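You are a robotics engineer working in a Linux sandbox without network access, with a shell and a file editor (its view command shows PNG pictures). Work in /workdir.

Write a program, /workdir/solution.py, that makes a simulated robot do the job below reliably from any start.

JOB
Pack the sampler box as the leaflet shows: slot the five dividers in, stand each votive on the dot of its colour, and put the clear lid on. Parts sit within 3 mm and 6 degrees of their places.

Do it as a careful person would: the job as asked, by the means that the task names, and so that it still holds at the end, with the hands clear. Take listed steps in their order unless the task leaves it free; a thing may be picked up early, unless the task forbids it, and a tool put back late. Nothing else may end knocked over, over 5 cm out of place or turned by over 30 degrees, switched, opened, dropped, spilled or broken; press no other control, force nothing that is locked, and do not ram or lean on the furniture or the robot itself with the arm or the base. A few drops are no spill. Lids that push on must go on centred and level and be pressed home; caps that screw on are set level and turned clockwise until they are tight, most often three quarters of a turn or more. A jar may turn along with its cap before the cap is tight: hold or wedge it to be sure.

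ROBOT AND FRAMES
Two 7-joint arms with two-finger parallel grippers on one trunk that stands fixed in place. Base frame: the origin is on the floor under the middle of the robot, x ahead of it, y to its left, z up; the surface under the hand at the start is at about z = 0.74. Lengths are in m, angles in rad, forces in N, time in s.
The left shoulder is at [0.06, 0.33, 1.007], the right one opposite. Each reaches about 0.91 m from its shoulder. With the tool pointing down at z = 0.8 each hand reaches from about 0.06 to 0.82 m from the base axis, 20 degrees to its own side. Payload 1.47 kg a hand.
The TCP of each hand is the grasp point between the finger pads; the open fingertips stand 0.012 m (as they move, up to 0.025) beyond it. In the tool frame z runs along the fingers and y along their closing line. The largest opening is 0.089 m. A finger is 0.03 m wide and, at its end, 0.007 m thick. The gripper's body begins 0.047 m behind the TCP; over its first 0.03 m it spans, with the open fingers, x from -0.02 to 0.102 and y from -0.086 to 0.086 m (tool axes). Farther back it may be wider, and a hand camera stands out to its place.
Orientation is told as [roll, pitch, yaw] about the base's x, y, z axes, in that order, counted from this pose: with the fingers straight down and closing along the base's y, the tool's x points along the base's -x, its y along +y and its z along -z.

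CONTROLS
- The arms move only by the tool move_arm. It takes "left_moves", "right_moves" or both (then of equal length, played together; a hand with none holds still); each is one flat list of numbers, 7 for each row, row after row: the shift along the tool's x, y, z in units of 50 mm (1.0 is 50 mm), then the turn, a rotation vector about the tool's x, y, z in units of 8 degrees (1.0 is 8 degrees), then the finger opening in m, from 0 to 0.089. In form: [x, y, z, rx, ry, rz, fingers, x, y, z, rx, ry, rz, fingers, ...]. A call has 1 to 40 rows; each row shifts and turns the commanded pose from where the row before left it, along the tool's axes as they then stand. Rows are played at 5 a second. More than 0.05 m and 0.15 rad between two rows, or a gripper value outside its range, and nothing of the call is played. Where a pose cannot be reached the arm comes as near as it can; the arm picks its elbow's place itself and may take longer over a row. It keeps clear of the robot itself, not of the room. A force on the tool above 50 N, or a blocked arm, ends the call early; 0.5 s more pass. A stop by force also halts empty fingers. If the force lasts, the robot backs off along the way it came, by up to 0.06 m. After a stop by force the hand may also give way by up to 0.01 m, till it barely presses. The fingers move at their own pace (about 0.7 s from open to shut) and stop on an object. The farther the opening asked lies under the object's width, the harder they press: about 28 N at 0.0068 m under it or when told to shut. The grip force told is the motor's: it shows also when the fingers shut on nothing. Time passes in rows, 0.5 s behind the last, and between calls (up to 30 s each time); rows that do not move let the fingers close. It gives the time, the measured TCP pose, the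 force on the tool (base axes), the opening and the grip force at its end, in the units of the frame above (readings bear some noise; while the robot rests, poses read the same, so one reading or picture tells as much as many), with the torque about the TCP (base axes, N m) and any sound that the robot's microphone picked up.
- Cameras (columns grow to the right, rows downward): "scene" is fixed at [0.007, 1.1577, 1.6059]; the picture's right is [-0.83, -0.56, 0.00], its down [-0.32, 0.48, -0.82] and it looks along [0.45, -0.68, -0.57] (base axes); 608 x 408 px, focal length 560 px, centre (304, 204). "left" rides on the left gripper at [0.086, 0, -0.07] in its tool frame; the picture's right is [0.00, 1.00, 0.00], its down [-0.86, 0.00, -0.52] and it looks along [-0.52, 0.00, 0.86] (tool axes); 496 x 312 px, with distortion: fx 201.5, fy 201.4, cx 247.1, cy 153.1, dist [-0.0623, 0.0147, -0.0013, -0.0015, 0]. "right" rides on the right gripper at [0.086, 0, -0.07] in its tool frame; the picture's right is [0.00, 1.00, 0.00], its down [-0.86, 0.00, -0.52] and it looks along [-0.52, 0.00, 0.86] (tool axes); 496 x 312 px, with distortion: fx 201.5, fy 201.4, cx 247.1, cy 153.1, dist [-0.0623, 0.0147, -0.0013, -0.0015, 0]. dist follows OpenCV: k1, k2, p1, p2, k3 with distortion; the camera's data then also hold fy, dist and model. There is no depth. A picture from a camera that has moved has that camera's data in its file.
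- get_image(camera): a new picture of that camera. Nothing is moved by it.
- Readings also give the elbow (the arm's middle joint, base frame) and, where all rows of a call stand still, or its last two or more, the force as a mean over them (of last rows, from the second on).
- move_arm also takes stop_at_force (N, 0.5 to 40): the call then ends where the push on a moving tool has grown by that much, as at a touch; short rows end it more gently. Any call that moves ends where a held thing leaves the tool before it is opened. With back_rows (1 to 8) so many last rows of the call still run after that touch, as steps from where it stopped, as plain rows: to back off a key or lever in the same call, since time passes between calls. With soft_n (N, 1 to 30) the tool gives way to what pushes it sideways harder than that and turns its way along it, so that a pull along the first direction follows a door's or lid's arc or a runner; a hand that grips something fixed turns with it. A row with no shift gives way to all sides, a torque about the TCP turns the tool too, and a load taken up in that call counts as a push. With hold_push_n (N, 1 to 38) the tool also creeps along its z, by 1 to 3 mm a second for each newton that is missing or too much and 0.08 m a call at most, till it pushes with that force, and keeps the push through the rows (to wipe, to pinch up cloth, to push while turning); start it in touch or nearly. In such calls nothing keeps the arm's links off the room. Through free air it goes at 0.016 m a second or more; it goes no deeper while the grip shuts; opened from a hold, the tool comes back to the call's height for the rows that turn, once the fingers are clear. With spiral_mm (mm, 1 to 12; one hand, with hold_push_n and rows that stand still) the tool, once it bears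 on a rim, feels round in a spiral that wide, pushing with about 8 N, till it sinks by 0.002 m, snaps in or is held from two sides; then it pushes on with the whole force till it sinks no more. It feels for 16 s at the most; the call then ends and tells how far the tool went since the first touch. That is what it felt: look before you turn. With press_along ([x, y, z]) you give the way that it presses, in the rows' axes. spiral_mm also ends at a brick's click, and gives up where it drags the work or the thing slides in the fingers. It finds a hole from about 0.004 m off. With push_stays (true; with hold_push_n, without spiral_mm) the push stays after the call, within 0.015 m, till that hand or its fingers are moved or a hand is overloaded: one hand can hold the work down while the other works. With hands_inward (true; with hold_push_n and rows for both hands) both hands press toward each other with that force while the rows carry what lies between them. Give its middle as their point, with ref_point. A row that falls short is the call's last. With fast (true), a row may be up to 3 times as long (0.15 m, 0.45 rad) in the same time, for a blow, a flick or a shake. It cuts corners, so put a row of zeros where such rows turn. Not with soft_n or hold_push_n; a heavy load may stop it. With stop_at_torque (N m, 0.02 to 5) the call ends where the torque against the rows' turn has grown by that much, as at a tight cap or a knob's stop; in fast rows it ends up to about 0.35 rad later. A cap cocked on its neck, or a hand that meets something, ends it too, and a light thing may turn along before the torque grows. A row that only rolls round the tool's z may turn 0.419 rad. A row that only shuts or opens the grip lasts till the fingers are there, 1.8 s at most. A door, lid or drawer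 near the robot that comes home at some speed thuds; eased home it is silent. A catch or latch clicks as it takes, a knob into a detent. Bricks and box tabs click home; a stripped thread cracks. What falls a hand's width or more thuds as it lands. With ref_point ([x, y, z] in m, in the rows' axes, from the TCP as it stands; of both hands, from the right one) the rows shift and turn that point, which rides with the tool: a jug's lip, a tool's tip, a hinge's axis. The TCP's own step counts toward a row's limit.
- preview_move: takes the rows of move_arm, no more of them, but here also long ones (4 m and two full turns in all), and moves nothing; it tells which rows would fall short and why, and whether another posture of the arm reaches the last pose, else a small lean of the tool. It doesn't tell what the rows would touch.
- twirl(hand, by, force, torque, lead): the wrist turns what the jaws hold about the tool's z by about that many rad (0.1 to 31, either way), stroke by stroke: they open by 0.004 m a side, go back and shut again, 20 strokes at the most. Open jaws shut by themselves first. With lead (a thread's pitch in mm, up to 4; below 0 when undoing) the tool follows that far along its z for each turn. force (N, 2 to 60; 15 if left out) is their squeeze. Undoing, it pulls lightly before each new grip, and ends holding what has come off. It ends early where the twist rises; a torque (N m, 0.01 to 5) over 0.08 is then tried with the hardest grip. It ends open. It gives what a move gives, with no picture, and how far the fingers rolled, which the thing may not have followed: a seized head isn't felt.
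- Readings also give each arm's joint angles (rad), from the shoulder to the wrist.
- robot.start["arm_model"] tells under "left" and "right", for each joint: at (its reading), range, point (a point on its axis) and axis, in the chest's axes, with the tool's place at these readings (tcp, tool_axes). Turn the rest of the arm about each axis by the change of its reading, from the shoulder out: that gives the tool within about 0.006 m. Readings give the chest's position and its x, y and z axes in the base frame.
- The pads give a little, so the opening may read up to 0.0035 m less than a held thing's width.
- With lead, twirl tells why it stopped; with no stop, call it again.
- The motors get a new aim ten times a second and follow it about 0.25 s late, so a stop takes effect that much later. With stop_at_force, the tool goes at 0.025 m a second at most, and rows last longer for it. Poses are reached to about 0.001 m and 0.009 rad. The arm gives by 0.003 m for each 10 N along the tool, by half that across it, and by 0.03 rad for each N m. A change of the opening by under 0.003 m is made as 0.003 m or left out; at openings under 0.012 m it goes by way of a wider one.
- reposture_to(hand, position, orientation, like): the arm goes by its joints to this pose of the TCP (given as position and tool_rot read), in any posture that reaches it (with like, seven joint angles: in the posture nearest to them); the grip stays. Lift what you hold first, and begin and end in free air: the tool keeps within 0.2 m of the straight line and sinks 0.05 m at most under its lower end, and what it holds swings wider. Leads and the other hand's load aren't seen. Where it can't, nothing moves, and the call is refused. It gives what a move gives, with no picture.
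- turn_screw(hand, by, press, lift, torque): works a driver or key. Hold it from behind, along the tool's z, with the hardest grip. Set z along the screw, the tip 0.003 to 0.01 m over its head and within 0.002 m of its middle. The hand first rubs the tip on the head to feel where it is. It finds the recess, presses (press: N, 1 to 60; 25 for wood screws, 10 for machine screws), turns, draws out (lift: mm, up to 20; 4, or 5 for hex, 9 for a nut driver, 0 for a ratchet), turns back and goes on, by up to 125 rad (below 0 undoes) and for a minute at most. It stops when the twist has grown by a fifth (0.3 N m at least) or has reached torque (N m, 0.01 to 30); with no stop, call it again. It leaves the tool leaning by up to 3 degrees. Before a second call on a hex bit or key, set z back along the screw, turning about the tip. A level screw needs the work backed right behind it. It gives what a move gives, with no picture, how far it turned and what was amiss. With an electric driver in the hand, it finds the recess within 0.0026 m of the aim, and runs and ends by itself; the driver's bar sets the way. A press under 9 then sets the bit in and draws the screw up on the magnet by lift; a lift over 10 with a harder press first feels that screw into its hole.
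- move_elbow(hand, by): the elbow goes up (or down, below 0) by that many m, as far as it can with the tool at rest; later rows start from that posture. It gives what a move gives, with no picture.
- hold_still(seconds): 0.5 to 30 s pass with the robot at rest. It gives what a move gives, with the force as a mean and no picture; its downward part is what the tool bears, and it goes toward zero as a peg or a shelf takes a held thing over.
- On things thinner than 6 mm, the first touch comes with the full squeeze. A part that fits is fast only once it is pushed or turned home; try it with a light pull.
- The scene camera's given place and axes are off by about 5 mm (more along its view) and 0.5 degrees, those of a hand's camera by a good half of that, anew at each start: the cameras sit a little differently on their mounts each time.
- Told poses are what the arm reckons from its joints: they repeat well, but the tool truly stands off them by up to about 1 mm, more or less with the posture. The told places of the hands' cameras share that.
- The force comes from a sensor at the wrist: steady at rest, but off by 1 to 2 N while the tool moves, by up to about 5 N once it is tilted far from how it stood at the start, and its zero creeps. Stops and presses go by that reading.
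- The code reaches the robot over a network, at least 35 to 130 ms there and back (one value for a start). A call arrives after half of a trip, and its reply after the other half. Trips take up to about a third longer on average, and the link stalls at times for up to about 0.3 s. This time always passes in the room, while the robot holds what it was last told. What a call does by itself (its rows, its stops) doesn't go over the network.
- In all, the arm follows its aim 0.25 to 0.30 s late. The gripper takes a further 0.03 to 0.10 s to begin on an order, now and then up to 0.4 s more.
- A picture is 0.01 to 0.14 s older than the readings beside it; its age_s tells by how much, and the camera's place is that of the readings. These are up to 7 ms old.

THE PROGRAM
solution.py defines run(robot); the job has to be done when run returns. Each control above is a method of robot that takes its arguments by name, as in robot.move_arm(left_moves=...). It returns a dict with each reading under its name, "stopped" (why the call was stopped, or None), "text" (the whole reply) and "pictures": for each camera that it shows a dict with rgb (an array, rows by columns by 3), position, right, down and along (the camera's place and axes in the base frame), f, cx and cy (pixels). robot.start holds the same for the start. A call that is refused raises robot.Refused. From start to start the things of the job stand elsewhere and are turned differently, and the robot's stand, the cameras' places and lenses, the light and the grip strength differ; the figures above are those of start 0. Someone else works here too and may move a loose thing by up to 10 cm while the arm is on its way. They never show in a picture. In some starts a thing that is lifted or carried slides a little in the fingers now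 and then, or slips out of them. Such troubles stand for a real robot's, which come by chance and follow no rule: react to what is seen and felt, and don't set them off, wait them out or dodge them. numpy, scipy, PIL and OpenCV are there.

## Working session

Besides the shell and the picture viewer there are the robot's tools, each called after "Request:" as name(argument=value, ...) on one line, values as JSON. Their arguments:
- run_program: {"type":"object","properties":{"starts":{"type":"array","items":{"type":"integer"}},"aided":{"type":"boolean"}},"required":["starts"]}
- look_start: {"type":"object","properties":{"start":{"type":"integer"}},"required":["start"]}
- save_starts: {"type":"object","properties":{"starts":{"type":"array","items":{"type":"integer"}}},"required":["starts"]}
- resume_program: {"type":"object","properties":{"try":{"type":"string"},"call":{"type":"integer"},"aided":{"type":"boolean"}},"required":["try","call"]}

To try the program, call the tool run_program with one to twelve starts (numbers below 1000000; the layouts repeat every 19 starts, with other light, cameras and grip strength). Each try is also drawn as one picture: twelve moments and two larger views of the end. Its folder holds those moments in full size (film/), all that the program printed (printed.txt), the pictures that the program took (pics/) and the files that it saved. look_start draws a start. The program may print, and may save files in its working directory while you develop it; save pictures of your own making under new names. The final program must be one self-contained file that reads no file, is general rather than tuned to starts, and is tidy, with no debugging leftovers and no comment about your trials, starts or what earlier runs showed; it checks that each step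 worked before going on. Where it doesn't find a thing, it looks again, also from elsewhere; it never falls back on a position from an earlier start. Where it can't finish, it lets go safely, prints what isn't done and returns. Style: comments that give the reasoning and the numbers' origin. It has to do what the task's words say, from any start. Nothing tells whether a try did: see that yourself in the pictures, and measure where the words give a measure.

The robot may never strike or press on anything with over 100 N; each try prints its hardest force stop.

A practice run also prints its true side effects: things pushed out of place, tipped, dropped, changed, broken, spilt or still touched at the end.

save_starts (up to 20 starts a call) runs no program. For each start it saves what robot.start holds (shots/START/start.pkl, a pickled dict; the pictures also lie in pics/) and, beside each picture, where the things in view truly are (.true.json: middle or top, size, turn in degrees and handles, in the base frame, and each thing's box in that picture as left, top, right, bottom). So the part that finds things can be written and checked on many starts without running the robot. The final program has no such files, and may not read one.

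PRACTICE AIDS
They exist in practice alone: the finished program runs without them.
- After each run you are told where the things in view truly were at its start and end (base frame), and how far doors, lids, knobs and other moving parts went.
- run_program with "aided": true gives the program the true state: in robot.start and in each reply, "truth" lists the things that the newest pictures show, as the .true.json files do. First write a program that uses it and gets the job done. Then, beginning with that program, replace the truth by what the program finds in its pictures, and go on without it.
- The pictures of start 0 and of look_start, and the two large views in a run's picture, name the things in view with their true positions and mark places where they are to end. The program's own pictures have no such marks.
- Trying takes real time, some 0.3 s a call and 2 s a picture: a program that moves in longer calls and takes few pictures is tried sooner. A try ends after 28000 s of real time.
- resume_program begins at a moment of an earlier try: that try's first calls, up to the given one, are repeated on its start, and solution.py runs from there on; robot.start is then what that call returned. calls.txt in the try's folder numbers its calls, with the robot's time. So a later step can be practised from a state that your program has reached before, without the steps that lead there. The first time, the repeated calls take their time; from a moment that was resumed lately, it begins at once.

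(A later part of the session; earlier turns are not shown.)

```bash
cd /workdir/dev; wc -l *.py; cat 10_head.py 20_view.py
```

```text
    37 base.py
    36 core.py
    42 dbg.py
     7 ed.py
    45 exp1.py
    17 exp2.py
    20 exp3.py
  1752 lib.py
    36 m1.py
    30 m2.py
    18 m3.py
    18 t1.py
    10 t2.py
     6 t3.py
    12 tile.py
    29 util.py
  2115 totalcat: 10_head.py: No such file or directory
cat: 20_view.py: No such file or directory
```

```bash
cd /workdir/dev; cat 30_box.py 45_lid.py
```

```text
cat: 30_box.py: No such file or directory
cat: 45_lid.py: No such file or directory
```

```bash
cd /workdir/dev; ls -la . parts; cat build.sh; wc -l parts/*
```

```text
.:
total 176
drwxr-xr-x 3 agent agent  4096 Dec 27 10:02 .
drwxr-xr-x 9 agent agent  4096 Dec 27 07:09 ..
-rw-r--r-- 1 agent agent  2127 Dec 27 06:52 base.py
-rwxr-xr-x 1 agent agent   199 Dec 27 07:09 build.sh
-rw-r--r-- 1 agent agent  2015 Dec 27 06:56 core.py
-rw-r--r-- 1 agent agent  2222 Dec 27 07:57 dbg.py
-rw-r--r-- 1 agent agent   399 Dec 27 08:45 ed.py
-rw-r--r-- 1 agent agent  2826 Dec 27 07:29 exp1.py
-rw-r--r-- 1 agent agent   896 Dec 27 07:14 exp2.py
-rw-r--r-- 1 agent agent  1178 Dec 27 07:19 exp3.py
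-rwxr-xr-x 1 agent agent   228 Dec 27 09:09 lg.sh
-rw-r--r-- 1 agent agent 86377 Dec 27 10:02 lib.py
-rw-r--r-- 1 agent agent  2098 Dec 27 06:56 m1.py
-rw-r--r-- 1 agent agent  2180 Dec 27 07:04 m2.py
-rw-r--r-- 1 agent agent  1080 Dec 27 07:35 m3.py
drwxr-xr-x 2 agent agent  4096 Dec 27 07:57 parts
-rwxr-xr-x 1 agent agent   171 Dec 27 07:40 r.sh
-rw-r--r-- 1 agent agent   730 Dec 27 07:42 t1.py
-rw-r--r-- 1 agent agent   701 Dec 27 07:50 t2.py
-rw-r--r-- 1 agent agent   265 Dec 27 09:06 t3.py
-rw-r--r-- 1 agent agent   771 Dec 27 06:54 tile.py
-rw-r--r-- 1 agent agent  1982 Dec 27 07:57 util.py
-rw-r--r-- 1 agent agent   264 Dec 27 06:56 x004.npy

parts:
total 112
drwxr-xr-x 2 agent agent  4096 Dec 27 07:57 .
drwxr-xr-x 3 agent agent  4096 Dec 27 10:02 ..
-rw-r--r-- 1 agent agent  8665 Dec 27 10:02 10_head.py
-rw-r--r-- 1 agent agent 12085 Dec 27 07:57 20_view.py
-rw-r--r-- 1 agent agent  8727 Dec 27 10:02 30_box.py
-rw-r--r-- 1 agent agent  5988 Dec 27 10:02 40_votive.py
-rw-r--r-- 1 agent agent  5018 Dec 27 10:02 45_lid.py
-rw-r--r-- 1 agent agent  9905 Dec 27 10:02 50_arm.py
-rw-r--r-- 1 agent agent 14407 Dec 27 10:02 60_scene.py
-rw-r--r-- 1 agent agent 21582 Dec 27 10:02 70_job.py
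#!/bin/bash
# usage: build.sh [extra files...]  (parts + extras -> solution.py)
cd /workdir; cat dev/parts/*.py "$@" > solution.py; cat dev/parts/*.py > dev/lib.py; python3 -m py_compile solution.py
  217 parts/10_head.py
  228 parts/20_view.py
  156 parts/30_box.py
  136 parts/40_votive.py
   99 parts/45_lid.py
  202 parts/50_arm.py
  277 parts/60_scene.py
  437 parts/70_job.py
 1752 total
```

```bash
cd /workdir/dev/parts; cat 10_head.py 20_view.py
```

```text
"""Pack the votive sampler: five dividers, twelve votives, the clear lid.

Everything is found with the two hand cameras. A rough place comes from colours or
bright lines; a model of the thing's edges is then fitted to the pictures. Before a
part is set in, one picture shows both the part in the fingers and the box, so that
the errors of the arm and of the camera's mount cancel. Every step is looked at
afterwards, and the next step is chosen from what is seen.

Lengths are in m and angles in rad, in the base frame unless a comment says otherwise.
"""
import contextlib
import copy
import itertools

import cv2
import numpy as np
from scipy import ndimage
from scipy.spatial.transform import Rotation

# ---------------------------------------------------------------- the things' sizes
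# All of these were measured in rectified close-up pictures of the parts.
TABLE = 0.74                      # given with the task
BOARD = TABLE + 0.008             # top of the two boards that the parts come on
FLOOR = TABLE + 0.007             # the box's floor, which bears the dots
LEDGE = TABLE + 0.020             # the step round the box on which the lid rests
RIM = TABLE + 0.0348              # top of the box's walls
BASE_HALF = np.array([0.116, 0.090])       # half length and width below the ledge
RIM_HALF = np.array([0.1121, 0.0861])      # and above it
PITCH = 0.052                     # from dot to dot, and from groove to groove
DOT_RADIUS = 0.014
# The leaflet's rows, in its order. The pattern is the same after half a turn.
PATTERN = (("blue", "green", "yellow", "red"),
           ("purple", "white", "white", "purple"),
           ("red", "yellow", "green", "blue"))
CELLS = [(np.array([(i - 1.5) * PITCH, (j - 1) * PITCH]), colour)
         for j, row in enumerate(PATTERN) for i, colour in enumerate(row)]
LONG, SHORT = 0.214, 0.162        # the dividers' lengths
DIVIDER_THICK, DIVIDER_HIGH = 0.003, 0.028
# Middle, direction and length of each divider in the box. The long ones are notched
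# from above and the short ones from below, so the long ones go in first.
SLOTS = ([(np.array([0.0, y]), 0.0, LONG) for y in (-PITCH / 2, PITCH / 2)]
         + [(np.array([x, 0.0]), np.pi / 2, SHORT) for x in (-PITCH, 0.0, PITCH)])
VOTIVE_RADIUS, VOTIVE_HIGH, WICK = 0.019, 0.050, 0.007
FOOT_RADIUS, BEVEL = 0.018, 0.0007         # a votive tapers, and its rims are eased
LID_HIGH = 0.0495                 # the lid is as long and as wide as the box's base
KNOB_RADIUS, KNOB_NECK, KNOB_HIGH = 0.012, 0.013, 0.0245     # the head sits on a neck
LEAFLET_WIDE, LEAFLET_HIGH, LEAFLET_SLOPE = 0.42, 0.297, np.radians(56)

UP = np.array([0.0, 0.0, 1.0])
TOOL_DOWN = np.diag([-1.0, 1.0, -1.0])     # the tool's axes at roll = pitch = yaw = 0


class Trouble(Exception):
    """A step did not go as planned; the caller looks again and tries anew."""


class FellShort(Trouble):
    """The arm came only near to the pose that was asked."""


# ------------------------------------------------------------------------ geometry
def unit(v):
    return v / np.maximum(np.linalg.norm(v, axis=-1, keepdims=True), 1e-12)


def wrap(angle, period=2 * np.pi):
    return (angle + period / 2) % period - period / 2


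def turn(vector):
    return cv2.Rodrigues(np.array(vector, float))[0]


def turn_z(angle):
    return turn([0.0, 0.0, angle])


def turn_between(a, b):
    """The shortest turn that takes the unit vector a to b."""
    across = np.cross(a, b)
    return turn(unit(across) * np.arctan2(np.linalg.norm(across), a @ b))


def heading(angle):
    return np.array([np.cos(angle), np.sin(angle), 0.0])


def axes_along(axis, hint=(1.0, 0.1, 0.0)):
    """Axes whose z is this axis and whose x points toward the hint."""
    x = unit(hint - axis * (axis @ hint))
    return np.c_[x, np.cross(axis, x), axis]


class Pose:
    """A place p and axes R (as columns). pose @ pose chains, pose @ points maps."""

    def __init__(self, p=(0.0, 0.0, 0.0), R=np.eye(3)):
        self.p, self.R = np.array(p, float), np.array(R, float)

    def __matmul__(self, other):
        if isinstance(other, Pose):
            return Pose(self.p + self.R @ other.p, self.R @ other.R)
        return np.asarray(other, float) @ self.R.T + self.p

    def inverse(self):
        return Pose(-self.R.T @ self.p, self.R.T)

    def shifted(self, by):
        return Pose(self.p + by, self.R)

    def at_height(self, z):
        return Pose([self.p[0], self.p[1], z], self.R)

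    def nudged(self, step):
        """Shifted by step[:3] and turned by step[3:], both along its own axes."""
        return self @ Pose(step[:3], turn(step[3:]))

    def step_to(self, other):
        between = self.inverse() @ other
        return np.r_[between.p, Rotation.from_matrix(between.R).as_rotvec()]

    @property
    def yaw(self):
        return np.arctan2(self.R[1, 0], self.R[0, 0])


def flat_pose(x, y, yaw, z=0.0):
    return Pose([x, y, z], turn_z(yaw))


def line_between(a, b, share):
    return np.asarray(a, float) * (1 - share) + np.asarray(b, float) * share


def line_points(a, b, count):
    """Points spread along a line, clear of its ends."""
    return line_between(a, b, (np.arange(count)[:, None] + 0.5) / count)


def ring(count):
    angle = np.arange(count) * 2 * np.pi / count
    return np.c_[np.cos(angle), np.sin(angle), np.zeros(count)]


def block_corners(low, high):
    return np.array(list(itertools.product(*zip(low, high))))


# --------------------------------------------------------------------- the gripper
WIDE_OPEN = 0.089
# Where a hand's camera is told to sit: the task's figures, with the further digit that
# the pictures' data give. Its true place is measured at the start.
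TOLD_MOUNT = Pose([0.0863, 0.0, -0.0698], turn([0.0, np.radians(-31.15), 0.0]) @ turn_z(np.pi / 2))


def tip_reach(opening):
    """How far the fingertips stand beyond the TCP (felt on the table at these openings)."""
    return np.interp(opening, [0.0, 0.02, 0.036, 0.046, 0.06, 0.089],
                     [0.0245, 0.0256, 0.0248, 0.0237, 0.0211, 0.0125])


def finger_blocks(opening):
    """Blocks (low and high corner, tool axes) round the fingers and their links.

    Felt against the table's edge: a finger is 7 mm thick for its last 6 mm only, then
    14 mm, and 40 mm above the tip its link runs outward at 45 degrees.
    """
    half, tip = opening / 2, tip_reach(opening)
    one_side = [([-0.015, half, tip - 0.006], [0.015, half + 0.007, tip]),
                ([-0.015, half, tip - 0.040], [0.015, half + 0.0142, tip - 0.006]),
                ([-0.016, half, tip - 0.050], [0.016, half + 0.024, tip - 0.040]),
                ([-0.019, half, tip - 0.080], [0.019, half + 0.042, tip - 0.050])]
    other_side = [([lo[0], -hi[1], lo[2]], [hi[0], -lo[1], hi[2]]) for lo, hi in one_side]
    return np.array(one_side + other_side)


# The body's first 30 mm as the task gives them, with the camera's bar split off, then
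# the housing and the wrist as the scene camera shows them, taken generously.
BODY_BLOCKS = np.array([([-0.020, -0.086, -0.080], [0.020, 0.086, -0.047]),
                        ([0.0, -0.020, -0.110], [0.104, 0.020, -0.047]),
                        ([-0.040, -0.060, -0.170], [0.060, 0.060, -0.075]),
                        ([-0.075, -0.050, -0.300], [0.050, 0.050, -0.115])])


def gripper_blocks(opening):
    return np.r_[finger_blocks(opening), BODY_BLOCKS]


def gripper_corners(opening):
    return np.concatenate([block_corners(*block) for block in gripper_blocks(opening)])


class Room:
    """Measures how far the gripper stays from a cloud of points and from a level floor."""

    PLENTY = 0.012

    def __init__(self, cloud, floor, opening):
        self.cloud, self.floor = cloud, floor
        self.blocks, self.corners = gripper_blocks(opening), gripper_corners(opening)
        self.low, self.high = self.corners.min(0) - self.PLENTY, self.corners.max(0) + self.PLENTY

    def gap(self, tool):
        points = tool.inverse() @ self.cloud
        points = points[np.all((points > self.low) & (points < self.high), axis=1)][:, None]
        outside = np.maximum(np.maximum(self.blocks[:, 0] - points, points - self.blocks[:, 1]), 0)
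        return min(np.linalg.norm(outside, axis=2).min(initial=self.PLENTY),
                   (tool @ self.corners)[:, 2].min() - self.floor)


def block_cloud(pose, low, high):
    """Points 6 mm apart on the top and the sides of a block."""
    grid = np.stack(np.meshgrid(*(np.linspace(a, b, int((b - a) / 0.006) + 2) for a, b in zip(low, high))), -1)
    grid = grid.reshape(-1, 3)
    return pose @ grid[np.any(grid[:, :2] == low[:2], axis=1) | np.any(grid == high, axis=1)]


# ------------------------------------------------------------------------ pictures
# Hue (degrees) and least saturation of each paint once the table is made grey. The
# pale boards reach hue 43 at saturation 0.47, and a blue wall reaches saturation 0.3.
PAINTS = {"red": (-18, 10, 0.45), "yellow": (41, 70, 0.50), "green": (72, 160, 0.28),
          "blue": (200, 238, 0.38), "purple": (250, 315, 0.24)}
COLOURS = list(PAINTS) + ["white"]


def camera_pose(picture):
    axes = np.array([picture["right"], picture["down"], picture["along"]], float).T
    return Pose(picture["position"], Rotation.from_matrix(axes).as_matrix())


class View:
    """One picture of a hand camera, with what is needed to measure in it."""

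    def __init__(self, picture, tool, mount, opening, tint):
        self.rgb = np.asarray(picture["rgb"], np.float32)
        self.tool, self.camera = tool, tool @ mount
        self.focal = np.array([picture["f"], picture.get("fy", picture["f"])])
        self.centre = np.array([picture["cx"], picture["cy"]])
        self.dist = np.array(picture.get("dist", np.zeros(5)), float)
        self.size = np.array(self.rgb.shape[1::-1])
        self.clear = np.ones(self.rgb.shape[:2], np.float32)
        self.clear[-22:] = 0          # the gripper's housing shows along the lower edge
        self.clear = self.without([tool @ block_corners(*block) for block in finger_blocks(opening)]).clear
        self.balanced = cv2.GaussianBlur(self.rgb, (0, 0), 0.8) / np.float32(tint * 255)
        hue, self.saturation, self.value = cv2.split(
            cv2.cvtColor(self.balanced, cv2.COLOR_RGB2HSV))
        self.hue = (hue + 40) % 360 - 40
        self.masks = self.colour_masks()

    def without(self, hulls):
        """This view with the convex things with these corner points masked out."""
        hidden = np.zeros(self.clear.shape, np.uint8)
        for corners in hulls:
            if np.min((corners - self.camera.p) @ self.camera.R[:, 2]) > 0.005:
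                outline = cv2.convexHull(np.round(self.project(corners)).astype(np.int32))
                cv2.fillConvexPoly(hidden, outline, 1)
        view = copy.copy(self)
        view.clear = self.clear * (1 - cv2.dilate(hidden, np.ones((5, 5), np.uint8)))
        return view

    def colour_masks(self):
        hue, saturation, value = self.hue, self.saturation, self.value
        masks = {name: (hue > low) & (hue < high) & (saturation > least) & (value > 0.2)
                 for name, (low, high, least) in PAINTS.items()}
        # White wax takes on some tan from the boards, so this mask is wide and holds
        # the table as well: white things are told by their edges and their brightness.
        masks["white"] = (saturation < 0.24) & (value > 0.4)
        least = self.balanced.min(2)
        around = cv2.medianBlur(np.uint8(np.clip(least[::4, ::4], 0, 1) * 255), 31) / np.float32(255)
        masks["bright"] = masks["white"] & (least > 1.12 * cv2.resize(around, least.shape[::-1]))
        masks["brown"] = (hue > 6) & (hue < 31) & (saturation > 0.2)
        masks["brass"] = (hue > 33) & (hue < 60) & (saturation > 0.56)
        return {name: mask.astype(np.float32) for name, mask in masks.items()}

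    def distortion(self, x, y):
        k1, k2, p1, p2, k3 = self.dist
        r2 = x * x + y * y
        return (1 + r2 * (k1 + r2 * (k2 + r2 * k3)),
                2 * p1 * x * y + p2 * (r2 + 2 * x * x), p1 * (r2 + 2 * y * y) + 2 * p2 * x * y)

    def project(self, points):
        q = (np.asarray(points, float) - self.camera.p) @ self.camera.R
        depth = np.maximum(q[..., 2], 1e-3)
        x, y = np.clip(q[..., 0] / depth, -2, 2), np.clip(q[..., 1] / depth, -2, 2)
        gain, dx, dy = self.distortion(x, y)
        return np.stack([x * gain + dx, y * gain + dy], -1) * self.focal + self.centre

    def rays(self, pixels):
        seen = (np.asarray(pixels, float) - self.centre) / self.focal
        x, y = seen[..., 0], seen[..., 1]
        for _ in range(8):
            gain, dx, dy = self.distortion(x, y)
            x, y = (seen[..., 0] - dx) / gain, (seen[..., 1] - dy) / gain
        return unit(np.stack([x, y, np.ones_like(x)], -1) @ self.camera.R.T)

    def on_level(self, pixels, z):
        rays = self.rays(pixels)
        return self.camera.p + rays * ((z - self.camera.p[2]) / np.minimum(rays[..., 2:], -1e-3))

    def sample(self, image, pixels, how=cv2.INTER_LINEAR):
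        """The image at these pixels (an array of any shape); 0 outside of it."""
        pixels = np.asarray(pixels, np.float32)
        flat = pixels.reshape(-1, pixels.shape[-2], 2)
        values = cv2.remap(image, flat, None, how, borderMode=cv2.BORDER_CONSTANT)
        return values.reshape(pixels.shape[:-1] + image.shape[2:])

    def sees(self, pixels):
        inside = np.all((pixels > 3) & (pixels < self.size - 4), axis=-1)
        return inside & (self.sample(self.clear, pixels) > 0.99)


class Chart:
    """A level grid over part of the table, onto which pictures are rectified."""

    def __init__(self, low, high, step):
        self.low, self.step = np.array(low[:2], float), step
        self.xy = np.stack(np.meshgrid(np.arange(low[0], high[0], step),
                                       np.arange(low[1], high[1], step), indexing="ij"), -1)

    def points(self, z):
        return np.dstack([self.xy, np.full(self.xy.shape[:2], z)])

    def holds(self, point):
        """Whether a votive at this point would lie wholly on the chart."""
        return np.all((point[:2] > self.low + 0.03) & (point[:2] < self.xy[-1, -1] - 0.03))

    def shifted(self, image, by):
        """The image's value at each grid point plus by."""
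        move = np.float32([[1, 0, by[1] / self.step], [0, 1, by[0] / self.step]])
        return cv2.warpAffine(image, move, image.shape[1::-1],
                              flags=cv2.INTER_LINEAR | cv2.WARP_INVERSE_MAP)


# -------------------------------------------------------------------- edge fitting
class Edges:
    """Points on a model's edges, the edges' directions, and a way out of the thing.

    inside names the mask that must hold just within the edge; with brighter, the
    inside must be the lighter side; shown leaves out points that are hidden. A faint
    edge is straight, brighter, and shows only in the mean of many points.
    """

    def __init__(self, points, along, outward, inside=None, brighter=False, shown=True, faint=False):
        self.points = np.asarray(points, float)
        self.along = np.broadcast_to(along, self.points.shape)
        self.outward = np.broadcast_to(outward, self.points.shape)
        self.inside, self.brighter, self.shown, self.faint = inside, brighter or faint, shown, faint


def find_edges(view, edges, reach):
    """Search across each model point, up to reach pixels, for the strongest edge.

    Gives the pixels found, the normals, which points are in view and which were found.
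    """
    pixels = view.project(edges.points)
    normal = unit(view.project(edges.points + 1e-4 * edges.along) - pixels)[:, ::-1] * [1, -1]
    outward = view.project(edges.points + 1e-4 * edges.outward) - pixels
    normal *= np.where(np.sum(normal * outward, 1) < 0, -1, 1)[:, None]
    step, pad = 0.25, 8
    offsets = np.arange(-round(reach / step) - pad, round(reach / step) + pad + 1) * step
    across = pixels[:, None] + offsets[:, None] * normal[:, None]
    slope = ndimage.gaussian_filter1d(view.sample(view.rgb, across, cv2.INTER_CUBIC),
                                      0.7 / step, axis=1, order=1) / step
    # Blue tells white card from tan wood best.
    strength = -1.5 * slope[..., 2] if edges.brighter else np.linalg.norm(slope, axis=2)
    # Picture grain gives slopes of up to 3 grey levels a pixel.
    least, most = (1.2, 4) if edges.faint else (4, 40)
    if edges.faint:
        strength = ndimage.uniform_filter1d(np.clip(strength, -12, 12), 11, axis=0)
    peak = (strength >= np.roll(strength, 1, 1)) & (strength > np.roll(strength, -1, 1))
    peak &= np.abs(offsets) <= reach
    if edges.inside:
        within = view.sample(view.masks[edges.inside], across - 2.5 * normal[:, None])
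        peak &= within > 0.4
    # Of two edges the nearer wins, unless the other is much the stronger.
    merit = np.where(peak, np.minimum(strength, most) / (1 + (offsets / reach) ** 2), 0)
    best = np.clip(merit.argmax(1), 1, len(offsets) - 2)
    before, top, after = (strength[np.arange(len(best)), best + k] for k in (-1, 0, 1))
    fine = np.clip(0.5 * (before - after) / np.minimum(before - 2 * top + after, -1e-6), -1, 1)
    found = pixels + (offsets[best] + fine * step)[:, None] * normal
    in_view = view.sees(pixels) & edges.shown
    return found, normal, in_view, in_view & (merit.max(1) > 0) & (top > least) & view.sees(found)


def cone_edges(view, foot, top, foot_radius, top_radius, inside=None):
    """A blunt cone's outline: two tangents, and of each end's rim the arc that joins them."""
    middle, axis, height = (foot + top) / 2, unit(top - foot), np.linalg.norm(top - foot)
    to_eye = view.camera.p - middle
    axes = axes_along(axis, to_eye)
    radius_at_eye = line_between(foot_radius, top_radius, 0.5 + to_eye @ axis / height)
    touch = np.clip(radius_at_eye / (to_eye @ axes[:, 0]), -1, 1)   # cosine of the tangents' place
    circle = ring(28)
    outward = circle @ axes.T
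    edges = []
    for end, centre, radius in ((-1, foot, foot_radius), (1, top, top_radius)):
        face_shows = end * (to_eye @ axis) > height / 2
        points = centre - end * BEVEL * axis + (radius - BEVEL * (end > 0)) * outward
        edges.append(Edges(points, np.cross(axis, outward), unit(points - middle), inside,
                           shown=circle[:, 0] <= touch if face_shows else circle[:, 0] > touch))
    for side in (-1, 1):
        out = axes @ [touch, side * np.sqrt(1 - touch ** 2), 0]
        edges.append(Edges(line_points(foot + foot_radius * out, top + top_radius * out, 8),
                           axis, out, inside, shown=abs(touch) < 0.6))
    return edges


class Fit:
    """Fit the numbers x of model(x, view), a list of Edges, to some views.

    spread tells how far each number may lie from its first guess. Afterwards support
    is the share of the visible model points that lie on an edge, count their number,
    and doubt the standard error of each number.
    """

    def __init__(self, views, model, guess, spread, reaches=(6, 4, 2.5, 2)):
        guess, spread = np.array(guess, float), np.array(spread, float)
        self.x = guess.copy()
        for reach in reaches:
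            matches = [[np.concatenate(part) for part in
                        zip(*(find_edges(view, edges, reach) for edges in model(self.x, view)))]
                       for view in views]

            def misfit(x):
                parts = []
                for view, (found, normal, _, good) in zip(views, matches):
                    points = np.concatenate([edges.points for edges in model(x, view)])
                    parts.append(np.sum((view.project(points) - found) * normal, 1)[good])
                return np.concatenate(parts)

            error = misfit(self.x)
            slopes = np.stack([(misfit(self.x + step) - error) / 1e-5
                               for step in 1e-5 * np.eye(len(guess))], 1)
            change = np.zeros(len(guess))
            for width in np.geomspace(reach, 0.2 * reach, 6):
                # Cauchy weights; an edge is good to about a third of a pixel.
                weight = 9 / (1 + ((error + slopes @ change) / width) ** 2) ** 2
                normal_matrix = slopes.T @ (slopes * weight[:, None]) + np.diag(spread ** -2)
                change = np.linalg.solve(normal_matrix, (guess - self.x) / spread ** 2
                                         - slopes.T @ (weight * error))
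            self.x = self.x + change
        self.count = int(np.sum(np.abs(misfit(self.x)) < 0.8))
        self.support = self.count / max(sum(match[2].sum() for match in matches), 1)
        self.doubt = np.sqrt(np.diag(np.linalg.inv(normal_matrix)))
```

```bash
cd /workdir/dev/parts; cat 30_box.py 40_votive.py 45_lid.py
```

```text
# ------------------------------------------------------------------ seeing the box
def cell_point(box, index, z):
    return box @ np.r_[CELLS[index][0], z]


def slot_pose(box, index):
    """Where a divider belongs: the middle of its top edge, with x along it."""
    middle, angle, _ = SLOTS[index]
    return box @ flat_pose(*middle, angle, FLOOR + DIVIDER_HIGH)


def box_edges(box, view, filled=(), slotted=()):
    """The rims of the free dots, the box's outline and its dividers' tops in this view."""
    eye, circle, edges = box.inverse() @ view.camera.p, ring(20), []
    # A dot shows where the line of sight clears the walls and the dividers.
    fences = [(axis, sign * (RIM_HALF[axis] - 0.008)) for axis in (0, 1) for sign in (-1, 1)]
    fences += [(int(SLOTS[index][2] == LONG), SLOTS[index][0].sum()) for index in slotted]
    for index, (xy, colour) in enumerate(CELLS):
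        points = np.r_[xy, FLOOR] + DOT_RADIUS * circle
        at_rim = line_between(points, eye, (RIM - FLOOR) / (eye[2] - FLOOR))
        shown = np.all([(at_rim[:, axis] - at) * np.sign(xy[axis] - at) > 0.003 for axis, at in fences], axis=0)
        edges.append(Edges(box @ points, np.cross(UP, circle) @ box.R.T, circle @ box.R.T, colour,
                           shown=shown & (index not in filled)))
    for axis, sign in itertools.product((0, 1), (-1, 1)):
        out, along = sign * np.eye(3)[axis], np.eye(3)[1 - axis]
        # Of the rim, the ledge and the foot, the outermost in the picture is the outline.
        half, z = max([(RIM_HALF, RIM), (BASE_HALF, LEDGE), (BASE_HALF, TABLE)],
                      key=lambda edge: (edge[0][axis] - eye @ out) / (eye[2] - edge[1]))
        middle, span = out * half[axis] + z * UP, along * (half[1 - axis] - 0.008)
        edges.append(Edges(box @ line_points(middle - span, middle + span, 24),
                           box.R @ along, box.R @ out, "brown"))
    for index, side in itertools.product(slotted, (-1, 1)):
        slot, cells = slot_pose(box, index), round(SLOTS[index][2] / PITCH)
        along = (np.arange(cells)[:, None] - (cells - 1) / 2) * PITCH + np.linspace(-0.018, 0.018, 6)
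        points = along.reshape(-1, 1) * [1, 0, 0] + [0, side * DIVIDER_THICK / 2, 0]
        edges.append(Edges(slot @ points, slot.R[:, 0], side * slot.R[:, 1], brighter=True))
    return edges


def fit_box(view, box, filled, slotted):
    """Fit the box. Its votives (filled: by cell, in its frame) hide some of it, but their tops help."""
    around = view.without([votive.moved(box).hull() for votive in filled.values()])

    def model(x, part):
        if part is around:
            return box_edges(flat_pose(*x), view, filled, slotted)
        return [votive.moved(flat_pose(*x)).top_edges(16, votive.colour) for votive in filled.values()]

    fit = Fit([around, view] if filled else [around], model, [*box.p[:2], box.yaw], [0.01, 0.01, 0.1])
    return flat_pose(*fit.x), fit


def search_box(view, filled=()):
    """The box's rough pose by its colour pattern (dots, or the tops of votives), or None."""
    chart = Chart([0.25, -0.45], [0.9, 0.45], 0.004)
    layers = {}
    for z in (FLOOR, FLOOR + VOTIVE_HIGH):
        pixels = view.project(chart.points(z))
        for colour in PAINTS:
            layers[colour, z] = cv2.blur(view.sample(view.masks[colour] * view.clear, pixels), (4, 4))
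    brown = view.sample(view.masks["brown"], view.project(chart.points(RIM)))
    rim = block_corners([-0.05, -0.082], [0.05, 0.082]).tolist() + [[-0.108, 0], [0.108, 0]]
    best, box = 6.5, None         # of 10 coloured cells and 2 for the brown walls
    for yaw in np.arange(0, 2 * np.pi if filled else np.pi, np.radians(3)):
        axes = turn_z(yaw)[:2, :2]
        score = sum(chart.shifted(layers[colour, FLOOR + VOTIVE_HIGH * (index in filled)], axes @ xy)
                    for index, (xy, colour) in enumerate(CELLS) if colour != "white")
        score += sum(chart.shifted(brown, axes @ xy) for xy in rim) / 3
        if score.max() > best:
            best = score.max()
            box = flat_pose(*chart.xy[np.unravel_index(score.argmax(), score.shape)], yaw)
    return box


def fit_mount(views, mount, box):
    """The camera's true place on the hand, from views of the empty box from several sides."""
    def model(x, view):
        view.camera = view.tool @ mount.nudged(x[3:])
        return box_edges(flat_pose(*x[:3]), view)

    # The task puts the mount's error at about 3 mm and 0.3 degrees.
    fit = Fit(views, model, [*box.p[:2], box.yaw, 0, 0, 0, 0, 0, 0],
              [0.01, 0.01, 0.1] + [0.003] * 3 + [0.005] * 3, (7, 5, 3, 2, 2))
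    return mount.nudged(fit.x[3:]), flat_pose(*fit.x[:3]), fit


# ------------------------------------------------------------- seeing the dividers
NOTCH = 0.0056                    # width of a notch's or a groove's funnel at its mouth


def divider_hull(pose, length):
    return pose @ block_corners([-length / 2, -DIVIDER_THICK / 2, -DIVIDER_HIGH],
                                [length / 2, DIVIDER_THICK / 2, 0.0])


def divider_edges(pose, length):
    """The sides and the ends of a divider's bright top face; pose is that face's middle."""
    cuts = [-PITCH, 0.0, PITCH] if length == LONG else []
    stops = [-length / 2] + [c + side * NOTCH / 2 for c in cuts for side in (-1, 1)] + [length / 2]
    x_axis, y_axis = pose.R.T[:2]
    edges = []
    for side, ends in ((-1, stops[::2]), (1, stops[1::2])):
        y = side * DIVIDER_THICK / 2
        flank = [line_points([start + 0.002, y, 0], [end - 0.002, y, 0], int((end - start) / 0.004))
                 for start, end in zip(stops[::2], stops[1::2])]
        across = [line_points([x, -0.0007, 0], [x, 0.0007, 0], 4) for x in ends]
        edges += [Edges(pose @ np.concatenate(flank), x_axis, side * y_axis, brighter=True),
                  Edges(pose @ np.concatenate(across), y_axis, side * x_axis, brighter=True)]
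    return edges


def fit_divider(views, pose, length, spread):
    fit = Fit(views, lambda x, view: divider_edges(pose.nudged(x), length), np.zeros(6), spread, (4, 3, 2, 2))
    return pose.nudged(fit.x), fit


def measure_divider(view, pose, length, spread):
    """Fit a divider that lies in line with the camera, and may be 15 mm off lengthwise."""
    pose, _ = fit_divider([view], pose, length, spread)
    outward = pose.R[:, 0] * np.sign((pose.inverse() @ view.camera.p)[0])
    slides = np.arange(-0.015, 0.015, 0.0002)[:, None] * outward
    pixels = view.project(pose.p + outward * length / 2 + slides)
    drop = -ndimage.gaussian_filter1d(view.sample(view.rgb, pixels)[:, 2], 2, order=1)
    drop *= ndimage.minimum_filter1d(view.sees(pixels), 15)
    return fit_divider([view], pose.shifted(slides[drop.argmax()]), length, spread)


def search_dividers(view, near, z=BOARD + DIVIDER_HIGH):
    """Rough (pose, length) of the standing dividers whose top edge at height z is in view."""
    chart = Chart(near[:2] - 0.24, near[:2] + 0.24, 0.0013)
    pixels = view.project(chart.points(z))
    light = np.log(view.sample(view.balanced[..., 2].copy(), pixels) + 0.05)
    pale = ((view.sample(view.saturation, pixels) < 0.27) & view.sees(pixels)).astype(np.float32)
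    step, middle, found = chart.step, (len(light) - 1) / 2, []
    for yaw in np.arange(0, np.pi, np.radians(1.5)):
        spin = cv2.getRotationMatrix2D((middle, middle), -np.degrees(yaw), 1)
        turned, allowed = (cv2.warpAffine(layer, spin, layer.shape) for layer in (light, pale))
        # How much whiter (0 to 1) a point is than the ground 4 mm to either side.
        ground = np.maximum(np.roll(turned, 3, 1), np.roll(turned, -3, 1))
        ridge = cv2.dilate(np.clip((turned - ground) / 0.15, 0, 1) * allowed, np.ones((1, 2)))
        total = cv2.blur(ridge, (1, round(SHORT / step)), borderType=cv2.BORDER_CONSTANT)
        for i, j in np.argwhere((total > 0.6) & (total == cv2.dilate(total, np.ones((71, 11))))):
            # Lay both lengths along the line: the right one covers the ridge and no more.
            cover = {length: np.convolve(ridge[:, j] - 0.4, np.ones(round(length / step)), "same")
                     for length in (SHORT, LONG)}
            length = max(cover, key=lambda key: cover[key].max())
            place = (np.array([cover[length].argmax(), j - 0.5, middle]) - middle) * step
            pose = flat_pose(*(chart.low + middle * step), yaw, z) @ Pose(place)
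            found.append((cover[length].max(), pose, length))
    dividers = []
    for _, pose, length in sorted(found, key=lambda item: -item[0]):
        if not any(np.all(np.abs(other.inverse() @ pose.p)[:2] < [0.12, 0.012]) for other, _ in dividers):
            dividers.append((pose, length))
    return dividers


# -------------------------------------------------------------- seeing the votives
class Votive:
    """A votive's colour, its middle, and its axis, which points to the wick."""

    def __init__(self, colour, middle, axis=UP):
        self.colour, self.middle, self.axis = colour, np.array(middle, float), np.array(axis, float)
        self.sure = False         # whether a close look has shown it so

    def moved(self, pose):
        return Votive(self.colour, pose @ self.middle, pose.R @ self.axis)

    def shifted(self, by):
        return self.moved(Pose(by))

    @property
    def frame(self):
        return Pose(self.middle, axes_along(self.axis))

    @property
    def top(self):
        return self.middle + self.axis * VOTIVE_HIGH / 2

    @property
    def foot(self):
        return self.middle - self.axis * VOTIVE_HIGH / 2

    @property
    def upright(self):
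        return self.axis[2] > np.cos(0.2)

    def rings(self, count, levels):
        """Points round its side, on rings from the foot to the top."""
        circle = ring(count) @ self.frame.R.T
        return line_between(self.foot + FOOT_RADIUS * circle, self.top + VOTIVE_RADIUS * circle,
                            np.linspace(0, 1, levels)[:, None, None]).reshape(-1, 3)

    def hull(self):
        return self.rings(16, 2)

    def cloud(self):
        return np.r_[self.rings(40, 6), [self.top + WICK * self.axis]]

    def edges(self, view):
        return cone_edges(view, self.foot, self.top, FOOT_RADIUS, VOTIVE_RADIUS, self.colour)

    def top_edges(self, count, inside=None):
        """The rim of its top when it stands, halfway round the bevel."""
        circle = ring(count)
        return Edges(self.top - BEVEL / 2 * UP + (VOTIVE_RADIUS - 0.7 * BEVEL) * circle,
                     np.cross(UP, circle), circle, inside)


def in_front(view, votive, others):
    """The view without those of the other votives that could hide this one."""
    distance = np.linalg.norm(votive.middle - view.camera.p)
    return view.without([other.hull() for other in others
                         if 0.025 < np.linalg.norm(other.middle - votive.middle) < 0.2
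                         and np.linalg.norm(other.middle - view.camera.p) < distance])


def fit_votive(views, guess, spread, error=0.008):
    """Fit a votive's place and axis; spread is for x, y, z and two angles of tilt."""
    axes = axes_along(guess.axis)

    def votive(x):
        return Votive(guess.colour, guess.middle + x[:3], unit(axes @ [x[3], x[4], 1.0]))

    nearest = min(np.linalg.norm(view.camera.p - guess.middle) for view in views)
    reach = max(error * views[0].focal[0] / nearest, 2.0)
    fit = Fit(views, lambda x, view: votive(x).edges(view), np.zeros(5), spread,
              [*np.geomspace(reach, 2.0, 4)])
    return votive(fit.x), fit


def fit_top(views, guess):
    """Fit the rim of a standing votive's top, which is all that shows of it in the box."""
    fit = Fit(views, lambda x, _: [guess.shifted(np.r_[x, 0.0]).top_edges(40)],
              np.zeros(2), [0.004, 0.004], (5, 3, 2, 2))
    return guess.shifted(np.r_[fit.x, 0.0]), fit


STANDING = [0.01, 0.01, 0.004, 1e-6, 1e-6]
TOPPLED = [0.01, 0.01, 0.008, 0.5, 0.5]
KNOWN_LEVEL = [0.003, 0.003, 0.0002, 0.005, 0.005]
KNOWN_TILT = [0.004, 0.004, 0.0005, 0.01, 0.01]


def fit_any_votive(views, guess):
    """The best fit of a votive near this one, standing or toppled in any direction."""
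    best, fit = fit_votive(views, guess, STANDING if guess.upright else TOPPLED)
    if fit.support > 0.8:
        return best, fit
    # A toppled votive lies flat or leans on something: 70 degrees is near enough to both.
    tries = [fit_votive(views, Votive(guess.colour, guess.middle - 0.004 * UP, unit(direction + 0.36 * UP)),
                        TOPPLED) for direction in ring(8)]
    votive = max(tries, key=lambda pair: pair[1].support)[0]
    # Its taper tells a votive's top from its foot.
    tries = [fit_votive(views, Votive(guess.colour, votive.middle, sign * votive.axis), TOPPLED, 0.004)
             for sign in (1, -1)]
    return max(tries + [(best, fit)], key=lambda pair: pair[1].support + 0.1 * (pair[0] is best))


def colour_patches(view, chart, mask):
    """How well a votive's patch of this mask fits at each place (0 to about 0.6).

    Whether it stands or lies, a votive fills a disc 29 mm above the table. Taking off
    the wider surroundings leaves no peak on a large sheet.
    """
    share = view.sample(view.masks[mask] * view.clear, view.project(chart.points(TABLE + 0.029)))
    return (cv2.GaussianBlur(share, (0, 0), 0.010 / chart.step)
            - cv2.GaussianBlur(share, (0, 0), 0.030 / chart.step))


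def white_tops(view, chart):
    """The share of a top's rim that is sharp and lighter within; shadows are soft."""
    pixels = view.project(chart.points(TABLE + 0.054))
    light = np.log(view.sample(view.balanced[..., 2].copy(), pixels) + 0.05)
    white = view.sample(view.masks["white"] * view.clear, pixels)
    share = sum(np.clip((chart.shifted(light, 0.0155 * out) - chart.shifted(light, 0.0215 * out)) / 0.1, -1, 1)
                * chart.shifted(white, 0.0155 * out) for out in ring(20)) / 20
    return cv2.GaussianBlur(share, (0, 0), 0.002 / chart.step)


def votive_hints(view, chart, toppled_white=False):
    """Standing votives at the places where there seem to be any, the likeliest first."""
    merits = [(colour, colour_patches(view, chart, colour) / 0.27) for colour in PAINTS]
    merits.append(("white", white_tops(view, chart) / 0.72))
    if toppled_white:
        merits.append(("white", colour_patches(view, chart, "bright") / 0.4))
    hints = []
    for colour, merit in merits:
        peaks = (merit > 1) & (merit == ndimage.maximum_filter(merit, round(0.04 / chart.step)))
        hints += [(merit[i, j], Votive(colour, [*chart.xy[i, j], TABLE + 0.029])) for i, j in np.argwhere(peaks)]
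    return [votive for _, votive in sorted(hints, key=lambda hint: -hint[0])]


# ---------------------------------------------------- seeing the leaflet and the lid
def find_leaflet(views):
    """The middle of the leaflet's lower edge, with x pointing into it, or None."""
    chart = Chart([0.55, -0.5], [1.1, 0.6], 0.003)
    rise = seen_by = 0
    for view in views:
        pixels = view.project(chart.points(TABLE))
        light = np.log(view.sample(view.balanced.min(2), pixels) + 0.05)
        seen = cv2.erode(np.float32(view.sees(pixels)), np.ones((9, 1)), borderValue=0)
        # Paper is paler than the table. The lightest of the ground before a point is
        # taken, since a printed line is no step.
        ground = np.max([np.roll(light, rows, 0) for rows in (1, 2, 3)], axis=0)
        paper = np.roll(view.sample(view.saturation, pixels) < 0.12, -1, 0)
        rise += np.float32(np.clip((np.roll(light, -1, 0) - ground) / 0.2, 0, 1) * paper * seen)
        seen_by += seen
    rise /= np.maximum(seen_by, 1)
    best, foot = 0.45, None       # the share of the edge that must show
    for yaw in np.radians(np.arange(-20, 20.5, 1.0)):
        along = np.linspace(-0.5, 0.5, 57)[:, None] * LEAFLET_WIDE * heading(yaw + np.pi / 2)
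        score = sum(chart.shifted(rise, by) for by in along) / len(along)
        if score.max() > best:
            best = score.max()
            foot = flat_pose(*chart.xy[np.unravel_index(score.argmax(), score.shape)], yaw, TABLE)
    return foot


def leaflet_cloud(foot):
    """Points on the wedge that bears the leaflet: its sloping face and its two sides."""
    half = LEAFLET_WIDE / 2 + 0.004
    across, up = (grid.ravel() for grid in np.meshgrid(np.linspace(-half, half, 61),
                                                       np.linspace(0, LEAFLET_HIGH, 43)))
    face = np.c_[up * np.cos(LEAFLET_SLOPE), across, up * np.sin(LEAFLET_SLOPE)]
    sides = [face[np.abs(across) == half] * [1, 1, share] for share in np.linspace(0, 0.9, 10)]
    return foot @ np.concatenate([face, *sides])


def lid_hull(lid):
    """lid is the middle of the top face, with x along the lid."""
    return lid @ block_corners([*-BASE_HALF, -LID_HIGH], [*BASE_HALF, 0.0])


def lid_edges(lid):
    """The top face's edges. The clear plastic adds only about 6 grey levels of blue."""
    edges = []
    for axis, sign in itertools.product((0, 1), (-1, 1)):
        out, along = sign * np.eye(3)[axis], np.eye(3)[1 - axis]
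        middle, span = out * BASE_HALF[axis], along * (BASE_HALF[1 - axis] - 0.004)
        edges.append(Edges(lid @ line_points(middle - span, middle + span, 100),
                           lid.R @ along, lid.R @ out, faint=True))
    return edges


def knob_edges(lid, view):
    return cone_edges(view, lid @ (KNOB_NECK * UP), lid @ (KNOB_HIGH * UP), KNOB_RADIUS, KNOB_RADIUS)


def fit_lid(views, lid, spread, reaches=(3, 2, 2), pivot=None):
    """Fit the lid; spread is for shifts along and turns about the pivot's axes (or its own)."""
    pivot = pivot or lid

    def moved(x):
        return pivot.nudged(x) @ pivot.inverse() @ lid

    fit = Fit(views, lambda x, view: lid_edges(moved(x)) + knob_edges(moved(x), view),
              np.zeros(6), spread, reaches)
    return moved(fit.x), fit


def knob_hints(view, chart, z):
    """Places of the lid's top face, at height z, where brass shows; the likeliest first."""
    head = (KNOB_NECK + KNOB_HIGH) / 2
    brass = view.sample(view.masks["brass"] * view.clear, view.project(chart.points(z + head)))
    brass = cv2.morphologyEx(brass, cv2.MORPH_CLOSE, np.ones((9, 9)))       # fills a highlight
    merit = (cv2.GaussianBlur(brass, (0, 0), 0.006 / chart.step)
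             - 2 * cv2.GaussianBlur(brass, (0, 0), 0.02 / chart.step))
    peaks = np.argwhere((merit > 0.25) & (merit == ndimage.maximum_filter(merit, round(0.04 / chart.step))))
    return [Pose([*chart.xy[i, j], z]) for i, j in sorted(peaks, key=lambda peak: -merit[tuple(peak)])]


def search_lid(views, near):
    """Fit the knob near this place, then try the outline round it at every degree."""
    fit = Fit(views, lambda x, view: knob_edges(near.shifted(x), view), np.zeros(3),
              [0.005, 0.005, 0.004 if len(views) > 1 else 1e-6], (6, 4, 3, 2))
    blues = [cv2.GaussianBlur(view.rgb[..., 2], (0, 0), 0.6) for view in views]

    def score(lid):
        total = 0.0
        for (view, blue), edges in itertools.product(zip(views, blues), lid_edges(lid)):
            across = edges.points + np.linspace(-0.003, 0.003, 5)[:, None, None] * edges.outward
            light = ndimage.uniform_filter1d(view.sample(blue, view.project(across)), 15, axis=1)
            step = np.max(light[:-2] - light[2:], axis=0)
            # Steps much stronger than the plastic's belong to other things.
            total += np.sum(((step > 2.5) & (step < 25))[view.sees(view.project(edges.points))])
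        return total

    lid = max((Pose(near.p + fit.x, turn_z(yaw)) for yaw in np.radians(np.arange(180))), key=score)
    return fit_lid(views, lid, [0.002, 0.002, 0.002, 1e-6, 1e-6, 0.02])
```

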